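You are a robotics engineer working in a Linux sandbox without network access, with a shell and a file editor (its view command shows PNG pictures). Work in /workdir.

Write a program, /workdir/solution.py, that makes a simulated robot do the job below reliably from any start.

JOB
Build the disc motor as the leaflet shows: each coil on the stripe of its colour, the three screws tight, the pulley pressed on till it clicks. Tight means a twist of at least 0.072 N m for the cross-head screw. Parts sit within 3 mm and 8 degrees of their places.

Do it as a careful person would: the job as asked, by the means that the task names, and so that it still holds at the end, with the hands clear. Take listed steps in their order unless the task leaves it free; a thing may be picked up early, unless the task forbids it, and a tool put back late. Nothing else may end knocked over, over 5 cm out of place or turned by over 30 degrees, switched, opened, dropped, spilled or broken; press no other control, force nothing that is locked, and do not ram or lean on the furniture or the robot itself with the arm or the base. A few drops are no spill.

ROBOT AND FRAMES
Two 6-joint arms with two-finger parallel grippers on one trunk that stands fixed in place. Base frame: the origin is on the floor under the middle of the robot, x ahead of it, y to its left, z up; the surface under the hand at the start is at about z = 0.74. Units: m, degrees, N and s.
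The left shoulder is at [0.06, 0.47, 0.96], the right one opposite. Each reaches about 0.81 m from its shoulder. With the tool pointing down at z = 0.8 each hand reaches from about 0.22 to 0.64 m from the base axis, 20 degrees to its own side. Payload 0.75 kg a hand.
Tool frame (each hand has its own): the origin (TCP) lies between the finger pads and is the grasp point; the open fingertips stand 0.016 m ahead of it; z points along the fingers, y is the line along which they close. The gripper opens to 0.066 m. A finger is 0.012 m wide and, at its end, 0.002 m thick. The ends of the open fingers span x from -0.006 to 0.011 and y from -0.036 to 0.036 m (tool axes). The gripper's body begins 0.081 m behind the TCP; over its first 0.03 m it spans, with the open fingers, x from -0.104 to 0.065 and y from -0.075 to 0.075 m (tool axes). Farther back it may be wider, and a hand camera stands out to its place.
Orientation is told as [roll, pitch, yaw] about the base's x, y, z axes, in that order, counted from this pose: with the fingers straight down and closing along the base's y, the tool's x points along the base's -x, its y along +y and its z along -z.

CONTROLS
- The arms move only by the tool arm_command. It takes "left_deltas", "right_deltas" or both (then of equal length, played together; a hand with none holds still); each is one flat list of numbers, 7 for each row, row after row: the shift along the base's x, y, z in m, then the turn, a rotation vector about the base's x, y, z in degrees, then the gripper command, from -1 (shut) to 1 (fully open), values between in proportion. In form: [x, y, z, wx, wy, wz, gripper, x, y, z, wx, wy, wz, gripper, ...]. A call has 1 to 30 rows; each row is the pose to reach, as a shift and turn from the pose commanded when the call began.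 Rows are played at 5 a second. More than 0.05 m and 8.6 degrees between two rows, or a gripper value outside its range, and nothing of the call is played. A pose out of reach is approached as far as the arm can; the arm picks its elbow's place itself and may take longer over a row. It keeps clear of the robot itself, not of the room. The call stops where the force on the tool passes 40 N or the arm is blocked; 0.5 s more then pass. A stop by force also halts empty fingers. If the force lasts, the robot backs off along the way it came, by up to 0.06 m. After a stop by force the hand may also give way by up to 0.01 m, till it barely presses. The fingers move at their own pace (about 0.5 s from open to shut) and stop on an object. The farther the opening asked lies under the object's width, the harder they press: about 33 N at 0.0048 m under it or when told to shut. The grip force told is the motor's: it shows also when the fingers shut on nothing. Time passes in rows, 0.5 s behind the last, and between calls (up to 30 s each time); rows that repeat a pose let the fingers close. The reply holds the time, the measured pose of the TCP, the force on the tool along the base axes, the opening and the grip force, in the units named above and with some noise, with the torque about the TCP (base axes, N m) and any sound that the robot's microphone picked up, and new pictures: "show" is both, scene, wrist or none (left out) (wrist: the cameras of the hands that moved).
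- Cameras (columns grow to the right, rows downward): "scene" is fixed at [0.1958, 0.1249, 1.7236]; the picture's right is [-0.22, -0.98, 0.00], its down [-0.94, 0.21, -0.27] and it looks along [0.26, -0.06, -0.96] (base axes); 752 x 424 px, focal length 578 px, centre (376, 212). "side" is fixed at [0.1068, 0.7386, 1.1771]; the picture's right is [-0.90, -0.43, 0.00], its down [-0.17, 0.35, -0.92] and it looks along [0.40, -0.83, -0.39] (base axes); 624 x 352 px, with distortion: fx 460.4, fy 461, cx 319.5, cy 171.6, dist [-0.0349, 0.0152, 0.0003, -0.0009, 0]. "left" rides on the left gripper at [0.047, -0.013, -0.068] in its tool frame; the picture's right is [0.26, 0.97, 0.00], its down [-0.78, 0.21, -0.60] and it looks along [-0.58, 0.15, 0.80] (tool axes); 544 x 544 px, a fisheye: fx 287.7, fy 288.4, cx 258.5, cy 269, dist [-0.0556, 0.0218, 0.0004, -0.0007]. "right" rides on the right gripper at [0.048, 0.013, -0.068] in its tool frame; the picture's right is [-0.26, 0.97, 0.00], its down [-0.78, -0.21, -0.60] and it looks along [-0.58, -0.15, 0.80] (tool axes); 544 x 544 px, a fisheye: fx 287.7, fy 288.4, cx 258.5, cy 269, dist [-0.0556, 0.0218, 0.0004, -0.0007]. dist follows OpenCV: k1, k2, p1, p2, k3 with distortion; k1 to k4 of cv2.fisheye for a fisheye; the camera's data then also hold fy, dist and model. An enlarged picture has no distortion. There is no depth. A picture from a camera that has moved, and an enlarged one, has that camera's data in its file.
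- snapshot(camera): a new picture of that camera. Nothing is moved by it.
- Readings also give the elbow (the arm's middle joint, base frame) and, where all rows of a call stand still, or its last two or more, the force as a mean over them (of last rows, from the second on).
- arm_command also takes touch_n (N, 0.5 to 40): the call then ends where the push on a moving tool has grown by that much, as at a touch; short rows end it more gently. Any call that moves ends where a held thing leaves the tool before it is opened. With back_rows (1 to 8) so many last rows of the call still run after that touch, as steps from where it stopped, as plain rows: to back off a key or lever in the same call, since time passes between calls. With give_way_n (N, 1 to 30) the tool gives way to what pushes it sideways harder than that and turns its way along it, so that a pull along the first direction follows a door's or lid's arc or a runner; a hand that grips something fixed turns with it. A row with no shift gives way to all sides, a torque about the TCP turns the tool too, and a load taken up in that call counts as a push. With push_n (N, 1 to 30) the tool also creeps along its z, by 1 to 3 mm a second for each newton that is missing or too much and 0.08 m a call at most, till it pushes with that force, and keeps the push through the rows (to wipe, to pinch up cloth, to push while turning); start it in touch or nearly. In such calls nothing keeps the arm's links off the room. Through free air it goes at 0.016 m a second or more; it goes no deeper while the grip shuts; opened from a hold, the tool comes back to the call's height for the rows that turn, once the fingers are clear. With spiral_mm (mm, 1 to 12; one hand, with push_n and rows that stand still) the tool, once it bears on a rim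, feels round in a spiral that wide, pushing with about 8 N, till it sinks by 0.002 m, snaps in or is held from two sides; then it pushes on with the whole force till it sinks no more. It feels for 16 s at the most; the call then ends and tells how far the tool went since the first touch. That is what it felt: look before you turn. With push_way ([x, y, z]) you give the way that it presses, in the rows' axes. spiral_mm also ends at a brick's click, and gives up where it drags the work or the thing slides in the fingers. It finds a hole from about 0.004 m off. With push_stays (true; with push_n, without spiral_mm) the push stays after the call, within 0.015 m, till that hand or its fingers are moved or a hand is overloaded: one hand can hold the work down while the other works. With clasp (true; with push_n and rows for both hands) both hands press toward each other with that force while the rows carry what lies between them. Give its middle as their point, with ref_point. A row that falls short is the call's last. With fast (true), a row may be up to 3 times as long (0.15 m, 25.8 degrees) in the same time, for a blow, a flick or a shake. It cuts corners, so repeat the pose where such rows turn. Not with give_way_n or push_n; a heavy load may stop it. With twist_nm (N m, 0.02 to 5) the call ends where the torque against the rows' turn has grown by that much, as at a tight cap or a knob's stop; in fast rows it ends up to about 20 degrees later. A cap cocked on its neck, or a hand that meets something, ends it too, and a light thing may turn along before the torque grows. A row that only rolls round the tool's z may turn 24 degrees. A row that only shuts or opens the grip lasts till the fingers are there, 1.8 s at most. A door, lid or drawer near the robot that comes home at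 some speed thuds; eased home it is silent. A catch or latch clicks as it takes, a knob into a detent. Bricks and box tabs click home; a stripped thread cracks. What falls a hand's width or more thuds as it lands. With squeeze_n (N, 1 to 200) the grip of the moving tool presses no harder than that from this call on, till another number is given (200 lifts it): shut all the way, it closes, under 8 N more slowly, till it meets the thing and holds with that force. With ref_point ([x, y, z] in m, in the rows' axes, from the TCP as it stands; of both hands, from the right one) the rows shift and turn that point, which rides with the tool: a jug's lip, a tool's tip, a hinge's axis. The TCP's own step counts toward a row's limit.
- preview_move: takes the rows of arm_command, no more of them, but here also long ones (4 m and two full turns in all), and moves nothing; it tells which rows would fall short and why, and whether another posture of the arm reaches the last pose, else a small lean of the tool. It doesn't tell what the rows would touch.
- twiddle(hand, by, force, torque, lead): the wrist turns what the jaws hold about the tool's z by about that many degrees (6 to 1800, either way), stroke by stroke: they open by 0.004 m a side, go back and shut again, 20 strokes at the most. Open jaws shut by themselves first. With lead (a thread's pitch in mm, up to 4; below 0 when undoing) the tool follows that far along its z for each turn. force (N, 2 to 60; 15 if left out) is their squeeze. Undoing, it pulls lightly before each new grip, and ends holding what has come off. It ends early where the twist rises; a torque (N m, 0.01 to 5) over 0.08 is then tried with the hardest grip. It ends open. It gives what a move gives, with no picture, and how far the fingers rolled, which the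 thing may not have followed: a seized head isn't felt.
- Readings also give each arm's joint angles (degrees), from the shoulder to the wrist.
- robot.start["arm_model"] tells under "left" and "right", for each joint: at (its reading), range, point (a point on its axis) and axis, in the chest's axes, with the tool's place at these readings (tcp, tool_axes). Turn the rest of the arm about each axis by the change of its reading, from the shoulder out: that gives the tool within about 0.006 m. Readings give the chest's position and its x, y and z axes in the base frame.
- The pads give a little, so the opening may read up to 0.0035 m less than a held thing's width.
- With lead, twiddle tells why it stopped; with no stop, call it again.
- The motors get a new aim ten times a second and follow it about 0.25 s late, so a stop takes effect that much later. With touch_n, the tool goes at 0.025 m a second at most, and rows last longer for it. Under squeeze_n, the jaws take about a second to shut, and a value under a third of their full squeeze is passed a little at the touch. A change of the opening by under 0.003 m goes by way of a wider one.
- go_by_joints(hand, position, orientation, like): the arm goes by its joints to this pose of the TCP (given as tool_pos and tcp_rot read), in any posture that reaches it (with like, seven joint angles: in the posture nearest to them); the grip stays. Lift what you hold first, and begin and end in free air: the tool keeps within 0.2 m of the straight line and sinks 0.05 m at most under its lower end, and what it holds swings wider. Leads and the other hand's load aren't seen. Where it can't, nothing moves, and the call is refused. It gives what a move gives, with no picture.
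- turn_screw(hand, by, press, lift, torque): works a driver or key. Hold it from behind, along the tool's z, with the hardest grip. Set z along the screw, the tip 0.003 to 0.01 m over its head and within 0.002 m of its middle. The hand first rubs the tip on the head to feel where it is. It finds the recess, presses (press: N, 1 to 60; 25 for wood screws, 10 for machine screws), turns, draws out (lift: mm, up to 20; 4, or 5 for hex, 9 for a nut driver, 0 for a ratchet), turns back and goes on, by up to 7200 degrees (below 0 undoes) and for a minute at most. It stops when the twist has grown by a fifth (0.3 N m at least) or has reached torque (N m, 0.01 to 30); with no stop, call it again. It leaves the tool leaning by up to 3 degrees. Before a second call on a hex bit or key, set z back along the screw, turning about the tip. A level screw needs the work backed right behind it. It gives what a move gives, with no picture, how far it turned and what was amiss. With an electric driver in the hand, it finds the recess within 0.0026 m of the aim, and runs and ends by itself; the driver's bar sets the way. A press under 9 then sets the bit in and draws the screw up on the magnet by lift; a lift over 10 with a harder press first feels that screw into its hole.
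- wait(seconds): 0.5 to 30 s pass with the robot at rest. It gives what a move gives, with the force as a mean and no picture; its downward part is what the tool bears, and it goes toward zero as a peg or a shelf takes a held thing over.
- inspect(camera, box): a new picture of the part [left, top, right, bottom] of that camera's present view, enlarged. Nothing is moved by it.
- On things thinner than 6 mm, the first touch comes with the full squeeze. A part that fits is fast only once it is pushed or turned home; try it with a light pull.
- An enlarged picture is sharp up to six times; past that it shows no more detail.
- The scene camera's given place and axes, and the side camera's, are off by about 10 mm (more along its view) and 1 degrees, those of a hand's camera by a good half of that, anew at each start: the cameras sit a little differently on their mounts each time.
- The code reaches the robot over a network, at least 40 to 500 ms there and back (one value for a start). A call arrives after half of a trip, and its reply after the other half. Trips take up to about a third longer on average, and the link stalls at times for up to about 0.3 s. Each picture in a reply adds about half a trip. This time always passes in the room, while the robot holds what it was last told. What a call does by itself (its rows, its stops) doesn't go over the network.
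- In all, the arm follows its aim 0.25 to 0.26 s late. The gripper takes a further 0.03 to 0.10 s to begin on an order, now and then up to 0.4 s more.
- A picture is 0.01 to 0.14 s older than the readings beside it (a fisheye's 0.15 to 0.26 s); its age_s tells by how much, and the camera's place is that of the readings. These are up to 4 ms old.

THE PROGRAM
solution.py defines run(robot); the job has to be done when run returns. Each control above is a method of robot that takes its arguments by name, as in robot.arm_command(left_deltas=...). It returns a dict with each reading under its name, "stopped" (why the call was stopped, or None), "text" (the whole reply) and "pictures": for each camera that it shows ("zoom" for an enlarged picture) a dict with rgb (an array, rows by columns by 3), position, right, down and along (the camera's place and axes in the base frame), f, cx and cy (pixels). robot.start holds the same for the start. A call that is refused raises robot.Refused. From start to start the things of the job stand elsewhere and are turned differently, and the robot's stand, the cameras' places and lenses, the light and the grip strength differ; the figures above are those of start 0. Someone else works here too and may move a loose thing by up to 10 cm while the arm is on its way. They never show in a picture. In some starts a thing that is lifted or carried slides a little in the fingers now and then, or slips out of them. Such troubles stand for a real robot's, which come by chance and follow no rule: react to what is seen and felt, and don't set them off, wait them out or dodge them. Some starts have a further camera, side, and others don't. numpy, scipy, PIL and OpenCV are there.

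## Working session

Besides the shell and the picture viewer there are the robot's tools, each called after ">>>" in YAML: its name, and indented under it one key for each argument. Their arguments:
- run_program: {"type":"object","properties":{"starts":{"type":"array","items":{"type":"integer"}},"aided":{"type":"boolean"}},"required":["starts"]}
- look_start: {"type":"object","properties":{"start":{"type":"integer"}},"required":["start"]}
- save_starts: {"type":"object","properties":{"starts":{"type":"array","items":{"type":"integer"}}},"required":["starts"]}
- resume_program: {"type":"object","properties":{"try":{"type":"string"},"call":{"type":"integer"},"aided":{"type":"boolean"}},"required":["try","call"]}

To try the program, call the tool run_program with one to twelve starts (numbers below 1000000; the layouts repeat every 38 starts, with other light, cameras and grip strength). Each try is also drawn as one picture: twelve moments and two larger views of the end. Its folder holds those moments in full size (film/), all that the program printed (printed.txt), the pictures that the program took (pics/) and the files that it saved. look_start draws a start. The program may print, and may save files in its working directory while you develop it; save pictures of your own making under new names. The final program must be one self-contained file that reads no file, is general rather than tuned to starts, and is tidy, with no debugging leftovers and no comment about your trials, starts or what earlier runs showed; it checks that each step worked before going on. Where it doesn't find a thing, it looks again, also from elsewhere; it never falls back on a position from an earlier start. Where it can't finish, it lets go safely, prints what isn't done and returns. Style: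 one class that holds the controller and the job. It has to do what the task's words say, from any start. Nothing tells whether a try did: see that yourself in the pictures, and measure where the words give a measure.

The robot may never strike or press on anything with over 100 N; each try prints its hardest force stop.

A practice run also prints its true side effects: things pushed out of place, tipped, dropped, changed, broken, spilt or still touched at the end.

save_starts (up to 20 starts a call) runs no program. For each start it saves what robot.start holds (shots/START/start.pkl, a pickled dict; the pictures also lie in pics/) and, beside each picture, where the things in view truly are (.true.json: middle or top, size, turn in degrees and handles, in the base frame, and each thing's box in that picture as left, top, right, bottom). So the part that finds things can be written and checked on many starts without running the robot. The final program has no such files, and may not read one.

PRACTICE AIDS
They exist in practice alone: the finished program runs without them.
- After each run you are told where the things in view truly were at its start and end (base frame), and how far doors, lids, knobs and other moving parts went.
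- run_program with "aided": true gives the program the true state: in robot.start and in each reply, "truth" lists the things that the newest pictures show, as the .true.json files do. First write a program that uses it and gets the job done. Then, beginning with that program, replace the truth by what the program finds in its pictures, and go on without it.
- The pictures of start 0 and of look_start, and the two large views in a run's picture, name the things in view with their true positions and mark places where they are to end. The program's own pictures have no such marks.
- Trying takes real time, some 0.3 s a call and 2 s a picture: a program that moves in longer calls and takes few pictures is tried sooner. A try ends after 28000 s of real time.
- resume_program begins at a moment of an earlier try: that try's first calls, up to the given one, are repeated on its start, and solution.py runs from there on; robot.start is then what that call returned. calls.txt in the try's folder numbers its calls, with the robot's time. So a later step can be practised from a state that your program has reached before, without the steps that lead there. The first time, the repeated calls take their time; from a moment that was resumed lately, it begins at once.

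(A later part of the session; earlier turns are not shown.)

```bash
cd /workdir && ls runs | tail -15 && wc -l src/*.py && cat runs/033_start10/notes.txt | cut -c1-220 | head -120
```

```text
032_start22
032_start5
032_start9
033_start0
033_start1
033_start10
033_start11
033_start13
033_start16
033_start19
033_start20
033_start21
033_start22
033_start5
033_start9
   103 src/a_geom.py
   294 src/b_view.py
   127 src/c_arm.py
   137 src/d_kit.py
    67 src/e_room.py
   117 src/e_set.py
   232 src/f_find.py
   191 src/m_motion.py
   167 src/n_look.py
   117 src/o_plan.py
    79 src/p_take.py
   197 src/q_put.py
   189 src/r_finish.py
    64 src/s_job.py
     2 src/z_run.py
  2083 total
0 t0 start 10
6 t6 base right 0.67 430 [-0.07  0.02  5.8   0.84 -1.73  0.07]
6 t6 base left 0.63 351 [-16.63  -6.84  -4.24  -0.54   1.75   0.28]
9 t14 base left 0.7 354 [12.03  5.05  1.64  0.01  0.67  1.81]
11 t20 base left 0.64 347 [-1.23 -0.78  0.3  -0.74  0.22 -0.18]
13 t26 base left 0.68 418 [-1.72 -0.39 -0.62 -0.25  0.37  0.01]
16 t34 base left 0.69 433 [-0.44  0.12 -1.61 -0.21 -0.07 -0.26]
18 t37 base left 0.67 209 [ 0.51  1.56 -2.04 -0.06 -0.15  0.18]
20 t40 base left 0.62 228 [-0.88  2.31  2.18  0.11  0.28  0.18]
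22 t43 base left 0.72 332 [ 1.99 -4.43 -3.59 -0.12 -0.   -1.84]
22 t43 base left 0.63 348 [ 0.03 -0.57 -0.6  -0.3   0.04  0.05]
22 t43 base left 0.7 356 [ 0.42 -0.7   0.76 -0.15 -0.01 -0.09]
22 t43 base left 0.64 348 [-0.03  0.16 -0.12 -0.08  0.12 -0.01]
22 t43 base left 0.68 418 [-0.46 -0.05 -0.26 -0.01  0.06  0.21]
22 t43 base left 0.7 432 [-0.1   0.25 -1.55 -0.24 -0.19 -0.2 ]
22 t43 base left 0.66 211 [ 0.35  0.52 -1.   -0.21 -0.09  0.15]
22 t43 base left 0.61 221 [-1.69  3.04  2.92 -0.14  0.54  0.22]
22 t43 base left 0.75 332 [ 1.57 -4.2  -4.64 -0.11  0.1  -1.85]
25 t56 base right 0.73 428 [ 0.47  0.19 -4.87 -0.38 -0.72 -0.03]
27 t62 base right 0.73 410 [-0.25  0.13 -0.12 -0.1   0.05 -0.02]
29 t67 base right 0.72 443 [-0.21  0.44 -0.55 -0.16 -0.23 -0.02]
31 t71 base right 0.72 438 [-0.33 -0.03 -0.15  0.08 -0.35  0.2 ]
33 t74 base right 0.68 248 [ 0.14 -0.03  0.2   0.44 -0.8  -0.1 ]
35 t77 base right 0.65 227 [-1.3  -1.28  2.98  0.01 -0.15 -0.22]
37 t81 base right 0.0 0 [0. 0. 0. 0. 0. 0.]
37 t81 base right 0.67 430 [-0.68 -0.24  0.61  0.09  0.26  0.01]
37 t81 base right 0.73 428 [ 0.26 -0.14 -0.32 -0.24  0.29 -0.01]
37 t81 base right 0.73 409 [ 0.1   0.04 -0.18 -0.12  0.21 -0.05]
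37 t81 base right 0.73 447 [-0.03  0.36 -0.51 -0.09 -0.15 -0.04]
37 t81 base right 0.72 439 [-0.01 -0.17 -0.26 -0.14 -0.22  0.18]
37 t81 base right 0.68 248 [ 0.28 -0.11 -0.15  0.41 -0.71 -0.11]
37 t81 base right 0.65 229 [-0.69 -1.04  1.4   0.01 -0.24 -0.07]
37 t81 base right 0.0 0 [0. 0. 0. 0. 0. 0.]
37 t81 found screwdriver [-115. -235.   48.] [-0.  0.  1.]
37 t81 found rotor [ 30. 333.  22.] [-0. -0.  1.]
37 t81 found plate [  25. -190.   14.] [-0.  0.  1.]
37 t81 found bearing [-125.  115.   12.] [-0. -0.  1.]
37 t81 found bearing [-65. 116.  10.] [0. 0. 1.]
37 t81 found pulley [-144.  221.    9.] [0. 0. 1.]
37 t81 found red coil [-55. 307.   2.] [ 0. -0.  1.]
37 t81 found red coil [125.  61.   5.] [ 0.34 -0.01  0.94]
37 t81 found yellow coil [-166.   23.   10.] [0. 0. 1.]
37 t81 found yellow coil [ 83. 158.  11.] [0. 0. 1.]
37 t81 found blue coil [-160.  -99.   10.] [0. 0. 1.]
37 t81 found blue coil [-141.  302.    2.] [-0. -0.  1.]
37 t81 found sleeve [-71. 184.   6.] [ 0. -0.  1.]
37 t81 found screw [-104. -181.    9.] [-0.  0.  1.]
37 t81 found screw [-166.  -11.   10.] [ 0. -0.  1.]
37 t81 found screw [-162. -232.    9.] [-0.  0.  1.]
37 t81 CHECKPOINT 
37 t81 PLAN bearing right 0.54 [-125.  115.   12.] tilt 0 w 30 [ 56. -34.  65.  -1.  57.  -7.] [ 36. -34.  64.  -1.  58.   7.] the lower bearing
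39 t115 examine 2 bearing right 0.73 244 [-0.1   0.02  1.11] [ 0. -0.  1.]
40 t118  at grip [-1.22 -1.03 -0.63] [-0.24  0.28 -0.28]
41 t119  gap 28.9 30 32.8
42 t121  gap 28.9 30
43 t121  hold 0.73 595 [-0.25  0.13 -0.1   0.07 -0.29 -0.08]
45 t126  hold 0.73 597 [-0.07  0.06 -0.18 -0.33 -0.04 -0.08]
46 t126  work 0.67 0.67 959 [ 0.3  -0.08 -0.    0.22 -0.09 -0.03]
48 t129      settle [1.45 0.6  1.1 ] [0.35 0.   1.11] [-0.08 -0.    0.32] [1. 1. 1.]
49 t131      settle [1.04 0.74 0.92] [0.05 0.   0.92] [-0.   -0.    0.76] [1.9 1.  1.3]
50 t132      settle [0.19 1.16 0.6 ] [0.84 0.   0.6 ] [0.37 0.   4.45] [1. 1. 1.]
51 t133      settle [-2.66 -0.98 -2.03] [0.74 0.   1.99] [-0.38 -0.    0.08] [1. 1. 1.]
52 t134      settle [-2.13 -0.92 -4.14] [0.48 0.   0.73] [0.97 0.94 0.94] [1.9 1.  1.3]
53 t136      settle [0.69 1.12 0.87] [0.52 0.   0.88] [-0.61 -0.    2.84] [1. 1. 1.]
53 t136  over False [4.18 2.12 6.86] [-0.11 -0.47  0.18]
54 t137    dip [ 2.12  0.94 -0.22] [-10.2  -6.6   0.7]
55 t138    dip [ 1.42  0.85 -1.76] [2.8 2.8 4.6]
60 t144  slot 0.72 432 [0.17 0.28 0.16] [0.12 0.26 0.18]
60 t144  slot 0.72 432 [0.28 0.32 0.44] [0.12 0.26 0.18]
60 t144 CHECKPOINT 
60 t144 PLAN rotor left 16.04 [ 30. 333.  22.] tilt 0 w 7.6 [-52. -30.  66.  61.  68.  61.] [ -55.  -11.   24.  -12.   23. -167.] the rotor
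63 t156 examine 2 rotor left 0.77 203 [0.68 0.51 1.49] [0. 0. 1.]
65 t160      settle [ 0.2   1.99 -0.82] [1.42 0.   0.78] [ 0.25 -0.    2.16] [1. 1. 1.]
66 t162      settle [1.01 0.67 1.59] [1.29 0.   0.52] [-0.08  1.22 -0.  ] [1.9 1.  1. ]
67 t163      settle [0.97 1.4  0.02] [1.7  0.   0.47] [ 0.82 -0.    0.  ] [2.8 1.  1. ]
67 t163  at grip [-0.98  0.58 -1.35] [-1.47 -0.31  0.96]
68 t164  gap 8.5 7.6 33.2
69 t166  gap 8.5 7.6
70 t166  hold 0.81 179 [ 0.94 -0.63  0.87  0.55  1.47  1.6 ]
70 t166 SETBACK RuntimeError('the rotor sits badly in the fingers') 
70 t166 CHECKPOINT 
72 t174 ASTRAY [-79.87  36.95  23.72  -4.94 -13.57 -20.1 ]
75 t177 ASTRAY [-90.27  43.77   9.98  -2.91  -8.85 -10.72]
78 t180 ASTRAY [-97.09  51.75   5.91  -1.23  -5.33  -3.95]
79 t181 SETBACK RuntimeError("the left arm doesn't get where it should") 
79 t181 CHECKPOINT 
81 t184 ASTRAY [-101.11   57.56    0.24   -0.16   -2.77   -0.98]
84 t186 ASTRAY [-102.78   60.96   -3.64    0.73   -1.37    0.83]
87 t190 ASTRAY [-105.77   63.85    4.88    0.84   -0.49    2.53]
88 t191 SETBACK RuntimeError("the left arm doesn't get where it should") 
88 t191 CHECKPOINT 
90 t194 ASTRAY [-104.79   64.97    1.27    0.78    0.03    2.89]
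93 t197 ASTRAY [-105.01   64.29   -1.76    0.77    0.33    3.18]
96 t200 ASTRAY [-109.18   63.43    3.48    0.51    0.7     2.96]
97 t201 SETBACK RuntimeError("the left arm doesn't get where it should") 
97 t201 CHECKPOINT 
99 t204 ASTRAY [-108.97   62.97   -2.32    0.53    1.01    2.44]
102 t207 ASTRAY [-111.38   64.47    5.79    0.4     0.94    2.29]
105 t210 ASTRAY [-111.27   62.11    0.28    0.44    0.83    2.01]
106 t211 SETBACK RuntimeError("the left arm doesn't get where it should") 
106 t211 CHECKPOINT 
108 t214 ASTRAY [-111.73   58.79   -2.98    0.06    1.13    1.68]
111 t217 ASTRAY [-114.88   59.17    5.3     0.21    1.3     1.72]
114 t220 ASTRAY [-113.98   58.38    0.6     0.39    1.36    1.58]
115 t221 SETBACK RuntimeError("the left arm doesn't get where it should") 
115 t221 CHECKPOINT 
117 t224 ASTRAY [-114.26   57.54   -2.7     0.48    1.24    1.4 ]
120 t228 ASTRAY [-117.03   56.94    8.56    0.52    1.22    1.63]
123 t230 ASTRAY [-116.1    56.2     2.96    0.42    1.04    1.7 ]
124 t231 SETBACK RuntimeError("the left arm doesn't get where it should") 
124 t231 CHECKPOINT 
126 t234 ASTRAY [-115.71   55.42    0.25    0.41    1.04    1.8 ]
129 t237 ASTRAY [-114.79   55.21   -1.24    0.29    0.97    1.57]
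132 t241 ASTRAY [-116.54   54.99    3.73    0.35    1.04    2.09]
133 t242 SETBACK RuntimeError("the left arm doesn't get where it should") 
133 t242 CHECKPOINT 
135 t244 ASTRAY [-114.72   55.08   -0.65    0.54    1.11    1.95]
138 t247 ASTRAY [-113.09   55.49   -3.73    0.31    1.06    1.78]
141 t251 ASTRAY [-115.89   58.98    6.89    0.12    1.21    1.79]
142 t252 SETBACK RuntimeError("the left arm doesn't get where it should") 
```

```bash
cd /workdir && cat src/m_motion.py src/n_look.py
```

```text
# ---------------------------------------------------------------------------------------------------- the robot


class MotorBuilder:
    """Moves the two arms, keeps track of the kit and does the job."""

    def __init__(self, robot):
        self.robot = robot
        self.arms = [make_arm(hand, robot.start) for hand in ("right", "left")]
        self.base = None
        self.stripes = (ANY,) * 6
        self.steps = leaflet_steps((RED, YELLOW, BLUE) * 2)
        self.things = [Record(kind=kind, at=None, last=None, views=[], relays=0, rethinks=0, fitted=False) for kind in KIT]
        self.furniture, self.fixed = np.zeros((0, 3, 3)), np.zeros((0, 3))
        self.misses, self.searches, self.leeway = [], 0, 0.0

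    # ------------------------------------------------------------------------------------------------ moving

    def call(self, name, **arguments):
        reply = getattr(self.robot, name)(**arguments)
        for arm in self.arms if "right_tool_pos" in reply else ():
            arm.read, arm.gap = read_pose(reply, arm.hand), reply[arm.hand + "_finger_gap"] * 1000
        return reply

    def send(self, arm, aims, openings, **options):
        """Plays rows to these commanded poses, in as many calls as that takes, and minds what the hand holds."""
        rows, last = [], arm.aim
        for aim, opening in zip(aims, openings):
            d = offset(aim, last)
            rolls = np.linalg.norm(d[:3]) < 1e-3 and np.linalg.norm(np.cross(d[3:], last[:3, 2])) < 1e-5
            n = int(max(np.linalg.norm(d[:3]) / 47, np.degrees(np.linalg.norm(d[3:])) / (23.6 if rolls else 8.3))) + 1
            rows += [(nudge(last, d * k / n), opening) for k in range(1, n + 1)]
            last = aim
        while True:
            deltas = []
            while rows and len(deltas) < 30 and np.linalg.norm(offset(rows[0][0], arm.aim)[3:]) < 2.7:
                last, opening = rows.pop(0)
                d = offset(last, arm.aim)
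                deltas.append([*d[:3] / 1000, *np.degrees(d[3:]), np.clip(2 * opening / OPEN - 1, -1, 1)])
            reply = self.call("arm_command", **{arm.hand + "_deltas": np.ravel(deltas).tolist()}, **options)
            arm.aim, arm.opening = last, opening
            astray = reply["stopped"] or "out of reach" in reply["text"]
            if astray:
                self.take_over(arm)
            if arm.held and arm.gap < 2.5:
                thing, arm.held = arm.held, None
                self.lose(thing, tool_of(arm) @ arm.hold)
                raise RuntimeError("the %s slipped out of the fingers" % thing.kind.name)
            if astray or not rows:
                return reply

    def take_over(self, arm):
        """Gives the arm a commanded pose that is known, which that at the start or after a stop is not."""
        arm.aim = aim_for(arm, joints(arm, arm.read))
        try:
            self.call("go_by_joints", hand=arm.hand, position=(arm.aim[:3, 3] / 1000).tolist(),
                      orientation=Rotation.from_matrix(arm.aim[:3, :3] @ FINGERS_DOWN).as_euler("xyz", degrees=True).tolist())
        except self.robot.Refused:
            arm.aim = arm.read

    def play(self, arm, path, opening=None, free=True, urge=1.0, **options):
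        """Goes through these joint readings, each joint aimed ahead by its friction, and then lets the joints rest so
        that they don't creep on. A new opening is taken first. In free air it learns the sag."""
        start = anchor = joints(arm, arm.read)
        opening = arm.opening if opening is None else opening
        way, aims = np.zeros(6), [arm.aim] if opening != arm.opening else []
        for q in path:
            moves = abs(q - anchor) > 2e-4
            way, anchor = np.where(moves, np.sign(q - anchor), way), np.where(moves, q, anchor)
            aims.append(aim_for(arm, q, way * urge))
        aims += [aims[-1], aim_for(arm, path[-1])]
        reply = self.send(arm, aims, [opening] * len(aims), **options)
        if free and not reply["stopped"]:
            behind = np.clip(path[-1] - joints(arm, arm.read), -0.008, 0.008) * (abs(path[-1] - start) > 0.012)
            arm.sag = np.clip(0.9 * arm.sag + 0.25 * behind, -0.008, 0.008)
        return reply

    def eased(self, arm, path, pace):
        """Rows along a fine path of joint readings: at most pace mm each, and shorter at both ends."""
        path = np.array(path)
        tools = [frames(arm, q)[0] for q in path]
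        steps = np.array([offset(b, a) for a, b in zip(tools, tools[1:])])
        run = np.r_[0, np.cumsum(np.maximum(np.linalg.norm(steps[:, :3], axis=1), 300 * np.linalg.norm(steps[:, 3:], axis=1)))]
        marks = [0.0]
        while marks[-1] < run[-1] or len(marks) < 2:
            left = run[-1] - marks[-1]
            marks.append(marks[-1] + min(pace, pace / 3 + marks[-1], 0.6 * left + pace / 12, left))
        return list(np.array([np.interp(marks[1:], run, column) for column in path.T]).T)

    def line(self, arm, goal, start=None):
        start = tool_of(arm) if start is None else start
        return [joints_for(arm, nudge(start, offset(goal, start) * k / 8)) for k in range(9)]

    def glide(self, arm, goal, pace=12, **options):
        """Moves the tool along a straight line."""
        return self.play(arm, self.eased(arm, self.line(arm, goal), pace), **options)

    def rates(self, arm, point):
        """How a point of the tool's frame shifts with each of the three big joints."""
        tool, points, axes = frames(arm, joints(arm, arm.read))
        return footing(arm, arm.errors)[:3, :3] @ np.cross(axes, apply(tool, point) - points).T[:, :3]

    def step(self, arm, turned, **options):
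        """Turns the three big joints by so much from where they read."""
        return self.play(arm, [joints(arm, arm.read) + np.r_[turned, 0, 0, 0]], **options)

    def settle(self, arm, point, target, aside, heights, tries=6):
        """Brings a point of the tool's frame to within aside of the arc that the shoulder would take it along to the
        target, between two heights over it. A joint that sticks is urged harder."""
        urge = np.ones(6)
        for k in range(tries + 1):
            rates, now, before = self.rates(arm, point), apply(tool_of(arm), point), joints(arm, arm.read)[:3]
            turned = np.linalg.solve(rates, target - now)
            slide = rates[:2] - np.outer(rates[:2, 1], rates[2]) / rates[2, 1]
            misses, height = np.linalg.norm(slide, axis=0) * abs(turned), now[2] + rates[2, 2] * turned[2] - target[2]
            good = np.linalg.norm(misses) < aside * (1 + 0.08 * k) and heights[0] < now[2] - target[2] < heights[1]
            if good or k == tries:
                return good
            turned[1] = 0 if heights[0] < height < heights[1] else turned[1] + np.mean(heights) / rates[2, 1]
            turned[::2] *= misses[::2] > aside / 2
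            self.step(arm, turned, urge=urge)
            share = (joints(arm, arm.read)[:3] - before) * turned / np.maximum(turned ** 2, 1e-12)
            self.note('     settle', rates @ turned, misses, share, urge[:3])
            urge[:3] = np.where((turned != 0) & (share < 0.35), urge[:3] + (0.9, 0.15, 0.3), 1)

    def dip(self, arm, point, target, **options):
        """Lowers a point of the tool's frame to the target's height by the shoulder alone."""
        drop = target[2] - apply(tool_of(arm), point)[2]
        self.step(arm, [0, drop / self.rates(arm, point)[2, 1], 0], free=False, **options)
        return apply(tool_of(arm), point) - target

    def grip(self, arm, *openings, **options):
        """Takes the fingers through these openings, with the arm at rest."""
        return self.send(arm, [arm.aim] * len(openings), openings, **options)

    def obstacles(self, without=()):
        loose = [apply(t.at, t.kind.dots) for t in self.things if t.at is not None and not any(t is w for w in without)]
        return np.concatenate([self.fixed] + loose)

    def room(self, arm, tool, obstacles, gap=None):
        """The least clearance of the hand, with what it holds, at a pose."""
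        load = hull(apply(arm.hold, arm.held.kind.hull.corners)) if arm.held else None
        return min(clearance(self.base, obstacles, tool, arm.gap if gap is None else gap, load))

    def lifted(self, arm, tool, height):
        """The joint readings for a tool raised to a height, and drawn in or out as far as the arm needs for that."""
        tool = shifted(tool, UP * max(0.0, height - tool[2, 3]))
        inward = unit((arm.shoulder - tool[:3, 3]) * (1, 1, 0))
        options = [joints_for(arm, shifted(tool, inward * d)) for d in (0, 8, 16, 25, 40, 60, -20, -40)]
        return next((q for q in options if freedom(q) > -2), options[0])

    def backed(self, arm, tool, by):
        """The tool drawn back along its fingers, or more nearly straight up where the arm can't go that way."""
        options = [shifted(tool, by * unit(UP * share - tool[:3, 2] * (1 - share))) for share in (0, 0.3, 0.6, 1)]
        return next((option for option in options if freedom(joints_for(arm, option)) > -1), options[-1])

    def route(self, arm, goal, gap):
        """A fine path of joint readings to a pose, over whatever stands between."""
        start, obstacles, best = tool_of(arm), self.obstacles([arm.held]), None
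        for height in (0, 810, 840, 870, 900, 940, 990):
            corners = [joints(arm, arm.read), self.lifted(arm, start, height), self.lifted(arm, goal, height), joints_for(arm, goal)]
            legs = [np.linspace(a, b, 2 + int(np.abs(b - a).max() / 0.035)) for a, b in zip(corners, corners[1:])]
            least = min(self.room(arm, true_tool(arm, q), obstacles, gap) for q in legs[1]) if self.base is not None else 99
            if best is None or least > best[0] + 1:
                best = least, np.concatenate(legs)
            if least > 14:
                break
        return best[1]

    def travel(self, arm, goal, opening=None):
        """Goes to a pose in free air."""
        for _ in range(3):
            reply = self.play(arm, self.eased(arm, self.route(arm, goal, max(arm.gap, opening or 0)), 38), opening)
            if reply["stopped"]:
                raise RuntimeError("the %s arm was stopped on its way: %s" % (arm.hand, reply["stopped"]))
            if np.linalg.norm(offset(tool_of(arm), goal)[:3]) < 12:
                return
            self.note('ASTRAY', offset(tool_of(arm), goal) * DEG)
            self.take_over(arm)
        raise RuntimeError("the %s arm doesn't get where it should" % arm.hand)

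    def park(self, arm):
        """Takes an arm out of the other's way."""
        side = np.sign(arm.shoulder[1])
        goal = pose(tool_axes(0, 0), (400, side * 490, 980))
        if span(tool_of(arm)[:3, 3], goal[:3, 3]) > 50:
            self.travel(arm, goal)

    def take_turn(self, arm):
        self.park(next(other for other in self.arms if other is not arm))

    # ------------------------------------------------------------------------------------------------ looking

    def look(self, arm, point=None, radius=None):
        """A picture from the hand's camera; with a point, one enlarged to that radius around it."""
        if point is None:
            picture = self.call("snapshot", camera=arm.hand)["pictures"][arm.hand]
        else:
            whole = make_view(self.robot.start["pictures"][arm.hand], 1)
            whole.at = tool_of(arm) @ true_camera(arm)
            half = int(np.clip(whole.focal[0] * radius / np.linalg.norm(point - whole.at[:3, 3]), 46, 170))
            u, v = np.clip(project(whole, point), half, whole.size - half).astype(int).tolist()
            picture = self.call("inspect", camera=arm.hand, box=[u - half, v - half, u + half, v + half])["pictures"]["zoom"]
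        view = make_view(picture, arm.white)
        read = shifted(arm.read, view.told[:3, 3] - apply(arm.read, arm.camera[:3, 3]))
        view.arm, view.q, view.gap, view.lens = arm, joints(arm, read), arm.gap, inv(read @ arm.camera) @ view.told
        return register(arm, view)

    def viewpoint(self, arm, point, distance, taste):
        """A pose from which the hand's camera has a point in plain sight, the best by taste(tool, joints)."""
        sight = true_camera(arm)[:3, 3] + unit((-0.22, -0.004 * arm.camera[1, 3], 1)) * distance
        options = []
        for aside, tilt, spin in product((0, -35, 35), range(-10, 70, 10), range(-150, 180, 30)):
            rot = tool_axes(heading(point - arm.shoulder) + aside, tilt, spin)
            tool = pose(rot, point - rot @ sight)
            q = joints_for(arm, tool)
            if freedom(q) > 5:
                options.append((strain(q) / 2 + taste(tool, q), tool))
        obstacles = self.obstacles([arm.held])
        for _, tool in sorted(options, key=lambda option: option[0]):
            if self.room(arm, tool, obstacles, OPEN) > 18:
                return tool
        return None

    def sight_fingers(self, arm, view):
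        found = fit(finger_shape(view.gap), view.tool, [view_with(view, screens=np.zeros((0, 3, 3)))], firmness(8, 1),
                    (3, 1.5, 0.8) if any(s.q is None for s in arm.sightings) else (12, 7, 4, 2, 0.8), 300)
        if found.score > 0.45:
            arm.sightings.append(sighting(view, found, np.eye(4), firmness(0.3, 0.4)))
        return found

    def sight_base(self, arm, view, guess=None):
        """Fits the base and its board in a view, and learns the arm's errors from that."""
        shape, firm = base_shape(self.stripes), firmness(15, 4)
        found = fit(shape, self.base if guess is None else guess, [view], firm, (18, 9, 4, 2), 300)
        if found.score < 0.55 and span(view.at[:3, 3], self.base[:3, 3]) < 260:
            other = find_base(view)
            near = span(other.at[:3, 3], self.base[:3, 3]) < 60 and angle(other.at[:3, 0], self.base[:3, 0]) < 15
            found = other if near and other.score > found.score else found
        arm.sightings = [s for s in arm.sightings if s.q is not view.q]
        self.note('base', arm.hand, found.score, found.count, offset(found.at, self.base) * DEG)
        if found.score > 0.45 and found.count > 120:
            found = fit(joined(shape, board_shape()), found.at, [view], firm, (4, 1.5), 900)
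            arm.sightings.append(sighting(view, found, self.base, firmness(0.3, 0.15), view.q))
        calibrate(arm)

    def furnish(self, shape, step):
        """Takes note of something that stays where it is."""
        self.furniture, self.fixed = np.r_[self.furniture, shape.faces], np.r_[self.fixed, dots(shape, step)]

    def find_board(self):
        for x, y, tilt in ((330, 170, 5), (400, 260, 10), (300, 130, 15)):
            views = []
            for arm in self.arms:
                self.travel(arm, pose(tool_axes(0, tilt), (x, y * np.sign(arm.shoulder[1]), 1010)), OPEN)
            for arm in self.arms:
                view = self.look(arm)
                arm.white = view.white = rough_white(view)
                self.sight_fingers(arm, view)
                calibrate(arm)
                views.append(register(arm, view))
            finds = [find_base(view) for view in views]
            best = max(finds, key=lambda found: found.score * min(1, found.count / 250))
            if best.score > 0.4:
                self.base = spun(heading(best.at[:3, 0]), (*best.at[:2, 3], BOARD))
                self.furnish(placed(joined(base_shape(), fixtures_shape()), self.base), 3)
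                for view, found in zip(views, finds):
                    near = found.score > 0.4 and span(found.at[:3, 3], best.at[:3, 3]) < 60
                    self.sight_base(view.arm, view, found.at if near else None)
                return views
        raise RuntimeError("the motor's base is nowhere to be seen")

    def glance(self, arm, point, distance, spin=None, opening=OPEN):
        """Goes to take a picture of the place round a point, from above and with the wrist spun so if it can."""
        def taste(tool, q):
            spun_off = angle(tool[:3, 0], -X) / 40 if spin is None else (np.degrees(q[5]) - spin) / 25
            return (angle(tool[:3, 2], -UP) / 25) ** 2 + spun_off ** 2
        tool = self.viewpoint(arm, point, distance, taste)
        if tool is None:
            return []
        self.take_turn(arm)
        self.travel(arm, tool, opening)
        return [self.look(arm)]

    def rounds(self, arm):
        """The points that an arm looks at to see its half of the table."""
        side = np.sign(arm.shoulder[1])
        return [self.base[:3, 3] + (x, side * y, 0) for x, y in ((110, 90), (-120, 90), (-120, 280), (110, 280))]

    def survey(self):
        """Calibrates both arms on the base, and takes pictures of all that lies on and around the board."""
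        for arm in self.arms:
            self.take_over(arm)
        views = self.find_board()
        for arm in self.arms[::-1]:
            stops = [(self.base[:3, 3], 210, spin, opening) for spin, opening in ((-100, 30), (20, 10), (110, OPEN))]
            for k, stop in enumerate(stops + [(point, 270) for point in self.rounds(arm)]):
                for view in self.glance(arm, *stop):
                    if k < len(stops):
                        self.sight_fingers(arm, view)
                    self.sight_base(arm, view)
                    views.append(view)
            own = [register(arm, view) for view in views if view.arm is arm]
            arm.white = board_white(own, self.base)
            for view in own:
                self.sight_base(arm, register(arm, view))
        return [register(view.arm, view) for view in views]

    def take_stock(self, views):
        """Reads the stripes, and finds the leaflet and the parts."""
        self.stripes = read_stripes(views, self.base)
        self.steps = leaflet_steps(self.stripes)
        leaflet = find_leaflet(views, self.base)
        if leaflet is not None:
            self.furnish(placed(leaflet_shape(), leaflet), 7)
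        for thing in self.things:
            self.locate(thing.kind, views)

    def known_faces(self, without=None):
        parts = [apply(t.at, t.kind.shape.faces) for t in self.things if t.at is not None and t is not without]
        return np.concatenate([self.furniture] + parts)

    def locate(self, kind, views, doubted=()):
        """Finds missing parts of a kind in these views, but not at the doubted poses; tells if there were any."""
        missing = [t for t in self.things if t.kind is kind and t.at is None]
        taken = [t.at for t in self.things if t.kind is kind and t.at is not None] + list(doubted)
        poses = find_parts(views, self.base, kind, len(missing), self.known_faces(), taken) if missing else []
        for thing, at in zip(missing, poses):
            thing.at, thing.views = at, best_views(views, at[:3, 3], 4)
            self.note('found', kind.name, (inv(self.base) @ at)[:3, 3].round(), at[:3, 2])
        return bool(poses)

    def lose(self, thing, near):
        thing.at, thing.last = None, near[:3, 3]

    def search(self, thing, slots=()):
        """Looks for a part round the place where it was last, and then all over the table, from other sides each time; at
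        last in the slot that it may have fallen into."""
        self.searches += 1
        views, turned = [], (0, 70, -70)[self.searches % 3]
        doubted = [at for at in self.misses if sum(span(at[:3, 3], other[:3, 3]) < 10 for other in self.misses) > 1]
        tours = [[(arm, point, turned) for point in self.rounds(arm)] for arm in self.arms]
        if thing.last is not None:
            arm, point = min(self.arms, key=lambda arm: span(arm.shoulder, thing.last)), np.r_[thing.last[:2], BOARD]
            tours.insert(0, [(arm, point, turned / 2 + spin) for spin in (-70, 70)])
        for tour in tours:
            for arm, point, spin in tour:
                views += self.glance(arm, point, 270, spin)
            if self.locate(thing.kind, views, doubted):
                return
        self.misses = []
        for slot in slots if thing.last is not None else ():
            arm, point = tours[0][0][0], apply(self.base, slot.seat[:3, 3])
            if slot.kind is thing.kind and span(point, thing.last) < 25 and self.glance(arm, point, 130, turned):
                self.check(arm, thing, slot, self.sight_work(arm), 0.5)
        if thing.at is None:
            raise RuntimeError("a %s is nowhere to be seen" % thing.kind.name)
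```

```bash
cd /workdir && cat src/o_plan.py src/p_take.py
```

```text
    # ------------------------------------------------------------------------------------------------ planning

    def effort(self, arm, tool):
        if tool[2, 2] > -0.3:
            return math.inf
        q = joints_for(arm, tool)
        return strain(q) + (angle(tool[:3, 2], -UP) / 30) ** 2 if freedom(q) > 0 else math.inf

    def crowding(self, tool, gap, obstacles):
        """What it costs that the hand comes near to things at a pose and on its way there."""
        near, least = clearance(self.base, obstacles, tool, gap), np.array([-0.5, 2]) - self.leeway
        if all(near > least):
            near = np.minimum(near, clearance(self.base, obstacles, tool @ pose(None, -UP * 15), gap))
        return (max(0, 3.5 - near[0]) / 1.5) ** 2 + (max(0, 12 - near[1]) / 4) ** 2 if all(near > least) else math.inf

    def seatings(self, slots):
        """Gives the ways in which an arm can take a part, held so, to one of these slots."""
        def endings(arm, hold):
            ends = [Record(slot=slot, seat=self.base @ slot.seat @ spun(way)) for slot in slots for way in turns(slot.kind)]
            for end in ends:
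                end.tool = shifted(end.seat, UP * end.slot.until) @ inv(hold)
                end.cost = self.effort(arm, end.tool)
            return ends
        return endings

    def reach(self, arm, point, tilt):
        rot = tool_axes(heading(point - arm.shoulder), tilt)
        return self.effort(arm, pose(rot, point - rot @ TIP))

    def free_spots(self, thing, seat, arm):
        """Places with room to set a thing down, and what it costs for this arm to take it on from there to a seat."""
        kind, obstacles = thing.kind, self.obstacles([thing])
        points = apply(self.base, grid_of(np.arange(-145, 100, 20), np.arange(-380, 400, 20), 0)).reshape(-1, 3)
        points[:, 2] = ground(self.base, points)
        foot = 20 if kind is ROTOR else kind.radius
        room = np.minimum(*(cKDTree(some[:, :2]).query(points[:, :2])[0] - size
                            for some, size in ((obstacles, foot), (obstacles[obstacles[:, 2] > BOARD + 15], kind.radius))))
        free = (room > 14) & (abs(off_board(self.base, points)) > foot + 8)
        seated = {tilt: self.reach(arm, seat + UP * kind.top, tilt) for tilt in (5, 15, 25, 35)}
        spots = [Record(point=point, cost=min(self.reach(arm, point + UP * kind.top * 1.5, tilt) / 2 + min(cost, 12)
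                                              for tilt, cost in seated.items()) + (max(0, 40 - spare) / 15) ** 2)
                 for point, spare in zip(points[free], room[free])]
        return [spot for spot in spots if spot.cost < 30 and span(spot.point, thing.at[:3, 3]) > 30]

    def stagings(self, thing, slots, taker):
        """Gives the ways in which an arm can set a part, held so, down where and how the taker can go on with it: upright,
        or lying with its top towards the taker."""
        kind, tables = thing.kind, {}
        spots = self.free_spots(thing, apply(self.base, slots[0].seat[:3, 3]), taker)
        rots = np.array([tool_axes(way, tilt) for way in range(0, 360, 15) for tilt in range(-50, 55, 5)])
        for arm in self.arms:
            tables[arm.hand] = chosen = []
            for spot in sorted(spots, key=lambda spot: spot.cost + min(self.reach(arm, spot.point + UP * kind.top * 1.5, t) for t in (10, 30))):
                if len(chosen) < 5 and all(span(spot.point, other.point) > 50 for other, _ in chosen):
                    chosen.append((spot, np.array([self.effort(arm, pose(rot, spot.point + UP * (kind.top + 15))) for rot in rots])))

        def endings(arm, hold):
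            axes, ends = rots @ hold[:3, 2], []
            tilts = np.degrees(np.arccos(np.clip(abs(axes[:, 2]) if kind.flips else axes[:, 2], -1, 1)))
            for spot, efforts in tables[arm.hand]:
                towards = axes @ unit((taker.shoulder - spot.point) * (1, 1, 0))
                lying = 11 + 6 * (1 - (abs(towards) if kind.flips else towards)) + ((tilts - 90) / 12) ** 2
                outlook = np.where(tilts <= kind.rights, (tilts / 24) ** 2, np.where(kind.lies & (abs(tilts - 90) < 20), lying, np.inf))
                costs = spot.cost + efforts / 2 + outlook
                for k in np.argsort(costs)[:6]:
                    seat = resting(self.base, kind, rots[k] @ hold[:3, :3], spot.point)
                    ends.append(Record(slot=None, seat=seat, tool=shifted(seat, UP) @ inv(hold), cost=costs[k], onward=spot.cost))
            return ends
        return endings

    def ending(self, ends, gap, obstacles):
        return cheapest(ends, lambda end: self.crowding(end.tool, gap + 5, obstacles), 14)

    def plan(self, thing, endings, pitches, skews=((0, 0),), without=None):
        """The best way to take a thing up and bring it to one of the endings, if there is any."""
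        kind, obstacles, options = thing.kind, self.obstacles([thing, without]), []
        for arm, grip, pitch in product(self.arms, kind.grips, range(-pitches, pitches + 1, 5)):
            tools = [thing.at @ spun(way) @ holding(grip, pitch, *skew) for way in turns(kind) for skew in skews]
            takes = [Record(cost=effort / 2 + (14 - play) / 8, tool=tool, opening=grip.width + play + np.max(skews) / 5)
                     for tool, effort in ((tool, self.effort(arm, tool)) for tool in tools) if effort < 40 for play in (14, 8)]
            if takes:
                hold = right_way_up(kind, inv(holding(grip, pitch)), -UP)
                ends = endings(arm, hold)
                least = min(take.cost for take in takes) + min([end.cost for end in ends] + [math.inf])
                options.append(Record(cost=least + min(abs(pitch) / 40, 1.6) ** 2 + grip.cost, least=least, arm=arm, grip=grip,
                                      hold=hold, takes=takes, ends=ends, endings=endings, thing=thing))

        def extra(option):
            option.take = cheapest(option.takes, lambda take: self.crowding(take.tool, take.opening, obstacles), 14 * len(skews))
            if option.take.cost == math.inf:
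                return math.inf
            option.end = self.ending(option.ends, option.grip.width, obstacles)
            return option.take.cost + option.end.cost - option.least
        return cheapest(options, extra, 150)

    def relay(self, thing, slots, taker, skews):
        """The best way to bring a thing to a free spot, with the cost of the way on from there."""
        kind = thing.kind
        plan = self.plan(thing, self.stagings(thing, slots, taker), 120 if kind.lies else kind.pitches, skews)
        if plan.cost < math.inf:
            there = Record(kind=kind, at=settled(self.base, kind, plan.end.seat))
            onward = self.plan(there, self.seatings(slots), kind.pitches, without=thing).cost
            plan.cost += min(onward, 25 + plan.end.onward) - plan.end.onward + 2 + 6 * thing.relays + 20 * (kind.rights < 10)
        return plan

    def best_plan(self, thing, slots):
        """Straight to its slot where that is easy, else by way of a free spot; with a skew grip if nothing else will do."""
        twists = (0, 13, -13, 25, -25) if thing.kind.period else (0, 7)
        for skews in ([(0, 0)], [(14, 0), (-14, 0)], [(26, 0), (-26, 0)], list(product((0, 8, -8, 19, -19, 33, -33), twists))):
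            plan = self.plan(thing, self.seatings(slots), thing.kind.pitches, skews)
            if plan.cost > 7:
                plan = min([plan] + [self.relay(thing, slots, arm, skews) for arm in self.arms], key=lambda plan: plan.cost)
            if plan.cost < math.inf:
                break
        return plan

    # ------------------------------------------------------------------------------------------------ taking

    def examine(self, arm, thing):
        """Where a loose part is, as the hand sees it from close by; None if it isn't near where it was."""
        kind, before = thing.kind, thing.at
        view = self.look(arm, before[:3, 3], kind.radius + 16)
        view = view_with(view, screens=np.r_[view.screens, self.known_faces(thing)])
        around = [shifted(before, (x, y, 0)) for x in range(-9, 10, 3) for y in range(-9, 10, 3) if x * x + y * y < 100]
        anyhow = [at @ spun(spin) for at in (before, before @ pose(turn(X, 1))) for spin in kind.spins]
        anyhow += [resting(self.base, kind, rot, before[:3, 3]) for rot in attitudes(kind)]
        found = Record(score=0.0)
        for guesses, reach in (([before @ spun(spin) for spin in kind.spins[:2]], 2), (around, 0.8), (anyhow, min(kind.blob / 2, 12))):
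            other = recognise([view], kind, guesses, reach, thing.views)
            found = other if other.score > found.score + 0.02 else found
            self.note('examine', reach, kind.name, arm.hand, other.score, other.count, (other.at - before)[:3, 3], other.at[:3, 2])
            if found.score > 0.68:
                break
        if found.score < kind.sure:
            return None
        thing.views = thing.views[-4:] + [view]
        return lined_up(kind, right_way_up(kind, found.at, before[:3, 2]), before)

    def widest(self, arm, tool, obstacles, least):
        """The widest opening, of at least so much, for which there is room at a pose."""
        return next((gap for gap in (OPEN, 52, 40) if gap > least and self.room(arm, tool, obstacles, gap) > 5), least)

    def take(self, plan):
        """Picks a part up as planned, unless it turns out to lie otherwise; tells whether it did."""
        arm, thing, kind = plan.arm, plan.thing, plan.thing.kind
        obstacles, nearest = self.obstacles([thing]), apply(inv(plan.take.tool) @ thing.at, kind.hull.corners)[:, 2].min()
        over = self.backed(arm, plan.take.tool, np.clip(TIP[2] - nearest + 18, 28, 46))
        self.take_turn(arm)
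        self.travel(arm, over, self.widest(arm, over, obstacles, plan.take.opening))
        seen = self.examine(arm, thing)
        if seen is None:
            self.misses.append(thing.at)
            self.lose(thing, thing.at)
            return False
        tool, change = seen @ inv(thing.at) @ plan.take.tool, offset(seen, thing.at)
        rest = resting(self.base, kind, seen[:3, :3], seen[:3, 3])
        thing.at = rest if rest[2, 3] > seen[2, 3] - 3 else seen
        spare = min(clearance(self.base, obstacles, shifted(tool, (thing.at - seen)[:3, 3]), plan.take.opening)) + self.leeway
        doubtful = np.linalg.norm(change[:3]) > 10 or np.linalg.norm(change[3:]) > 0.15 or spare < -1.5
        thing.rethinks = (thing.rethinks + 1) * doubtful
        if 0 < thing.rethinks < 3 or spare < -4 or freedom(joints_for(arm, tool)) < -3:
            return False
        point, thing.rethinks = TIP - UP * plan.grip.depth, 0
        self.glide(arm, shifted(tool, UP * 0.5), opening=plan.take.opening)
        self.settle(arm, point, apply(tool, point), 1.0 if kind is SCREW else 1.5, (-1.6, 1.2), 4)
        self.note(' at grip', (apply(tool_of(arm), point) - apply(tool, point)), offset(tool_of(arm), tool)[3:] * 57.3)
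        self.grip(arm, plan.grip.width + 3, 0, squeeze_n=200)
        self.note(' gap', arm.gap, plan.grip.width, self.reply[arm.hand + '_finger_force'])
        if arm.gap < 0.6 * plan.grip.width:
            self.grip(arm, plan.take.opening)
            self.glide(arm, over, 18)
            raise RuntimeError("the fingers missed the %s" % kind.name)
        arm.held, arm.hold = thing, shifted(plan.hold, (inv(tool_of(arm)) @ tool)[:3, 3] * (1, 0, 1))
        self.glide(arm, true_tool(arm, self.lifted(arm, tool_of(arm), tool[2, 3] + (55 if kind is DRIVER else 30))))
        self.note(' gap', arm.gap, plan.grip.width)
        return True

    def sight_hold(self, arm, around=None):
        """Measures how the hand holds its part, in a close view that it gives back. Faces around it may hide some of it."""
        kind = arm.held.kind
        close = self.look(arm, apply(tool_of(arm), arm.hold[:3, 3]), kind.radius + 6)
        view = close if around is None else view_with(close, screens=np.r_[close.screens, around])
        pivot = pose(None, TIP - UP * 3)
        near = [(0, 0, 0), (4, 0, 1.5), (-4, 0, 1.5), (4, 0, -1.5), (-4, 0, -1.5), (12, 0, 0), (-12, 0, 0)]
        for moves in (near, list(product((0, -15, 15, -35, 35, -60, 60), (0, -4, 4), (0, -5, 5, 10)))):
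            guesses = [view.tool @ pivot @ pose(turn(Y, pitch), (x, 0, z)) @ inv(pivot) @ arm.hold for pitch, x, z in moves]
            firm = firmness((2, 0.7, 2), np.array((2, 4, 2)) * (1 if moves is near else 2.5), view.tool[:3, :3])
            found = best_fit(kind.shape, guesses, [view], firm, (3, 1.6, 0.9) if moves is near else (4, 3, 2, 1.4, 0.9), 400)
            self.note(' hold', found.score, found.count, offset(inv(view.tool) @ found.at, arm.hold) * DEG)
            if found.score > 0.5:
                break
        if found.score > 0.3:
            arm.hold = inv(view.tool) @ found.at
        return close
```

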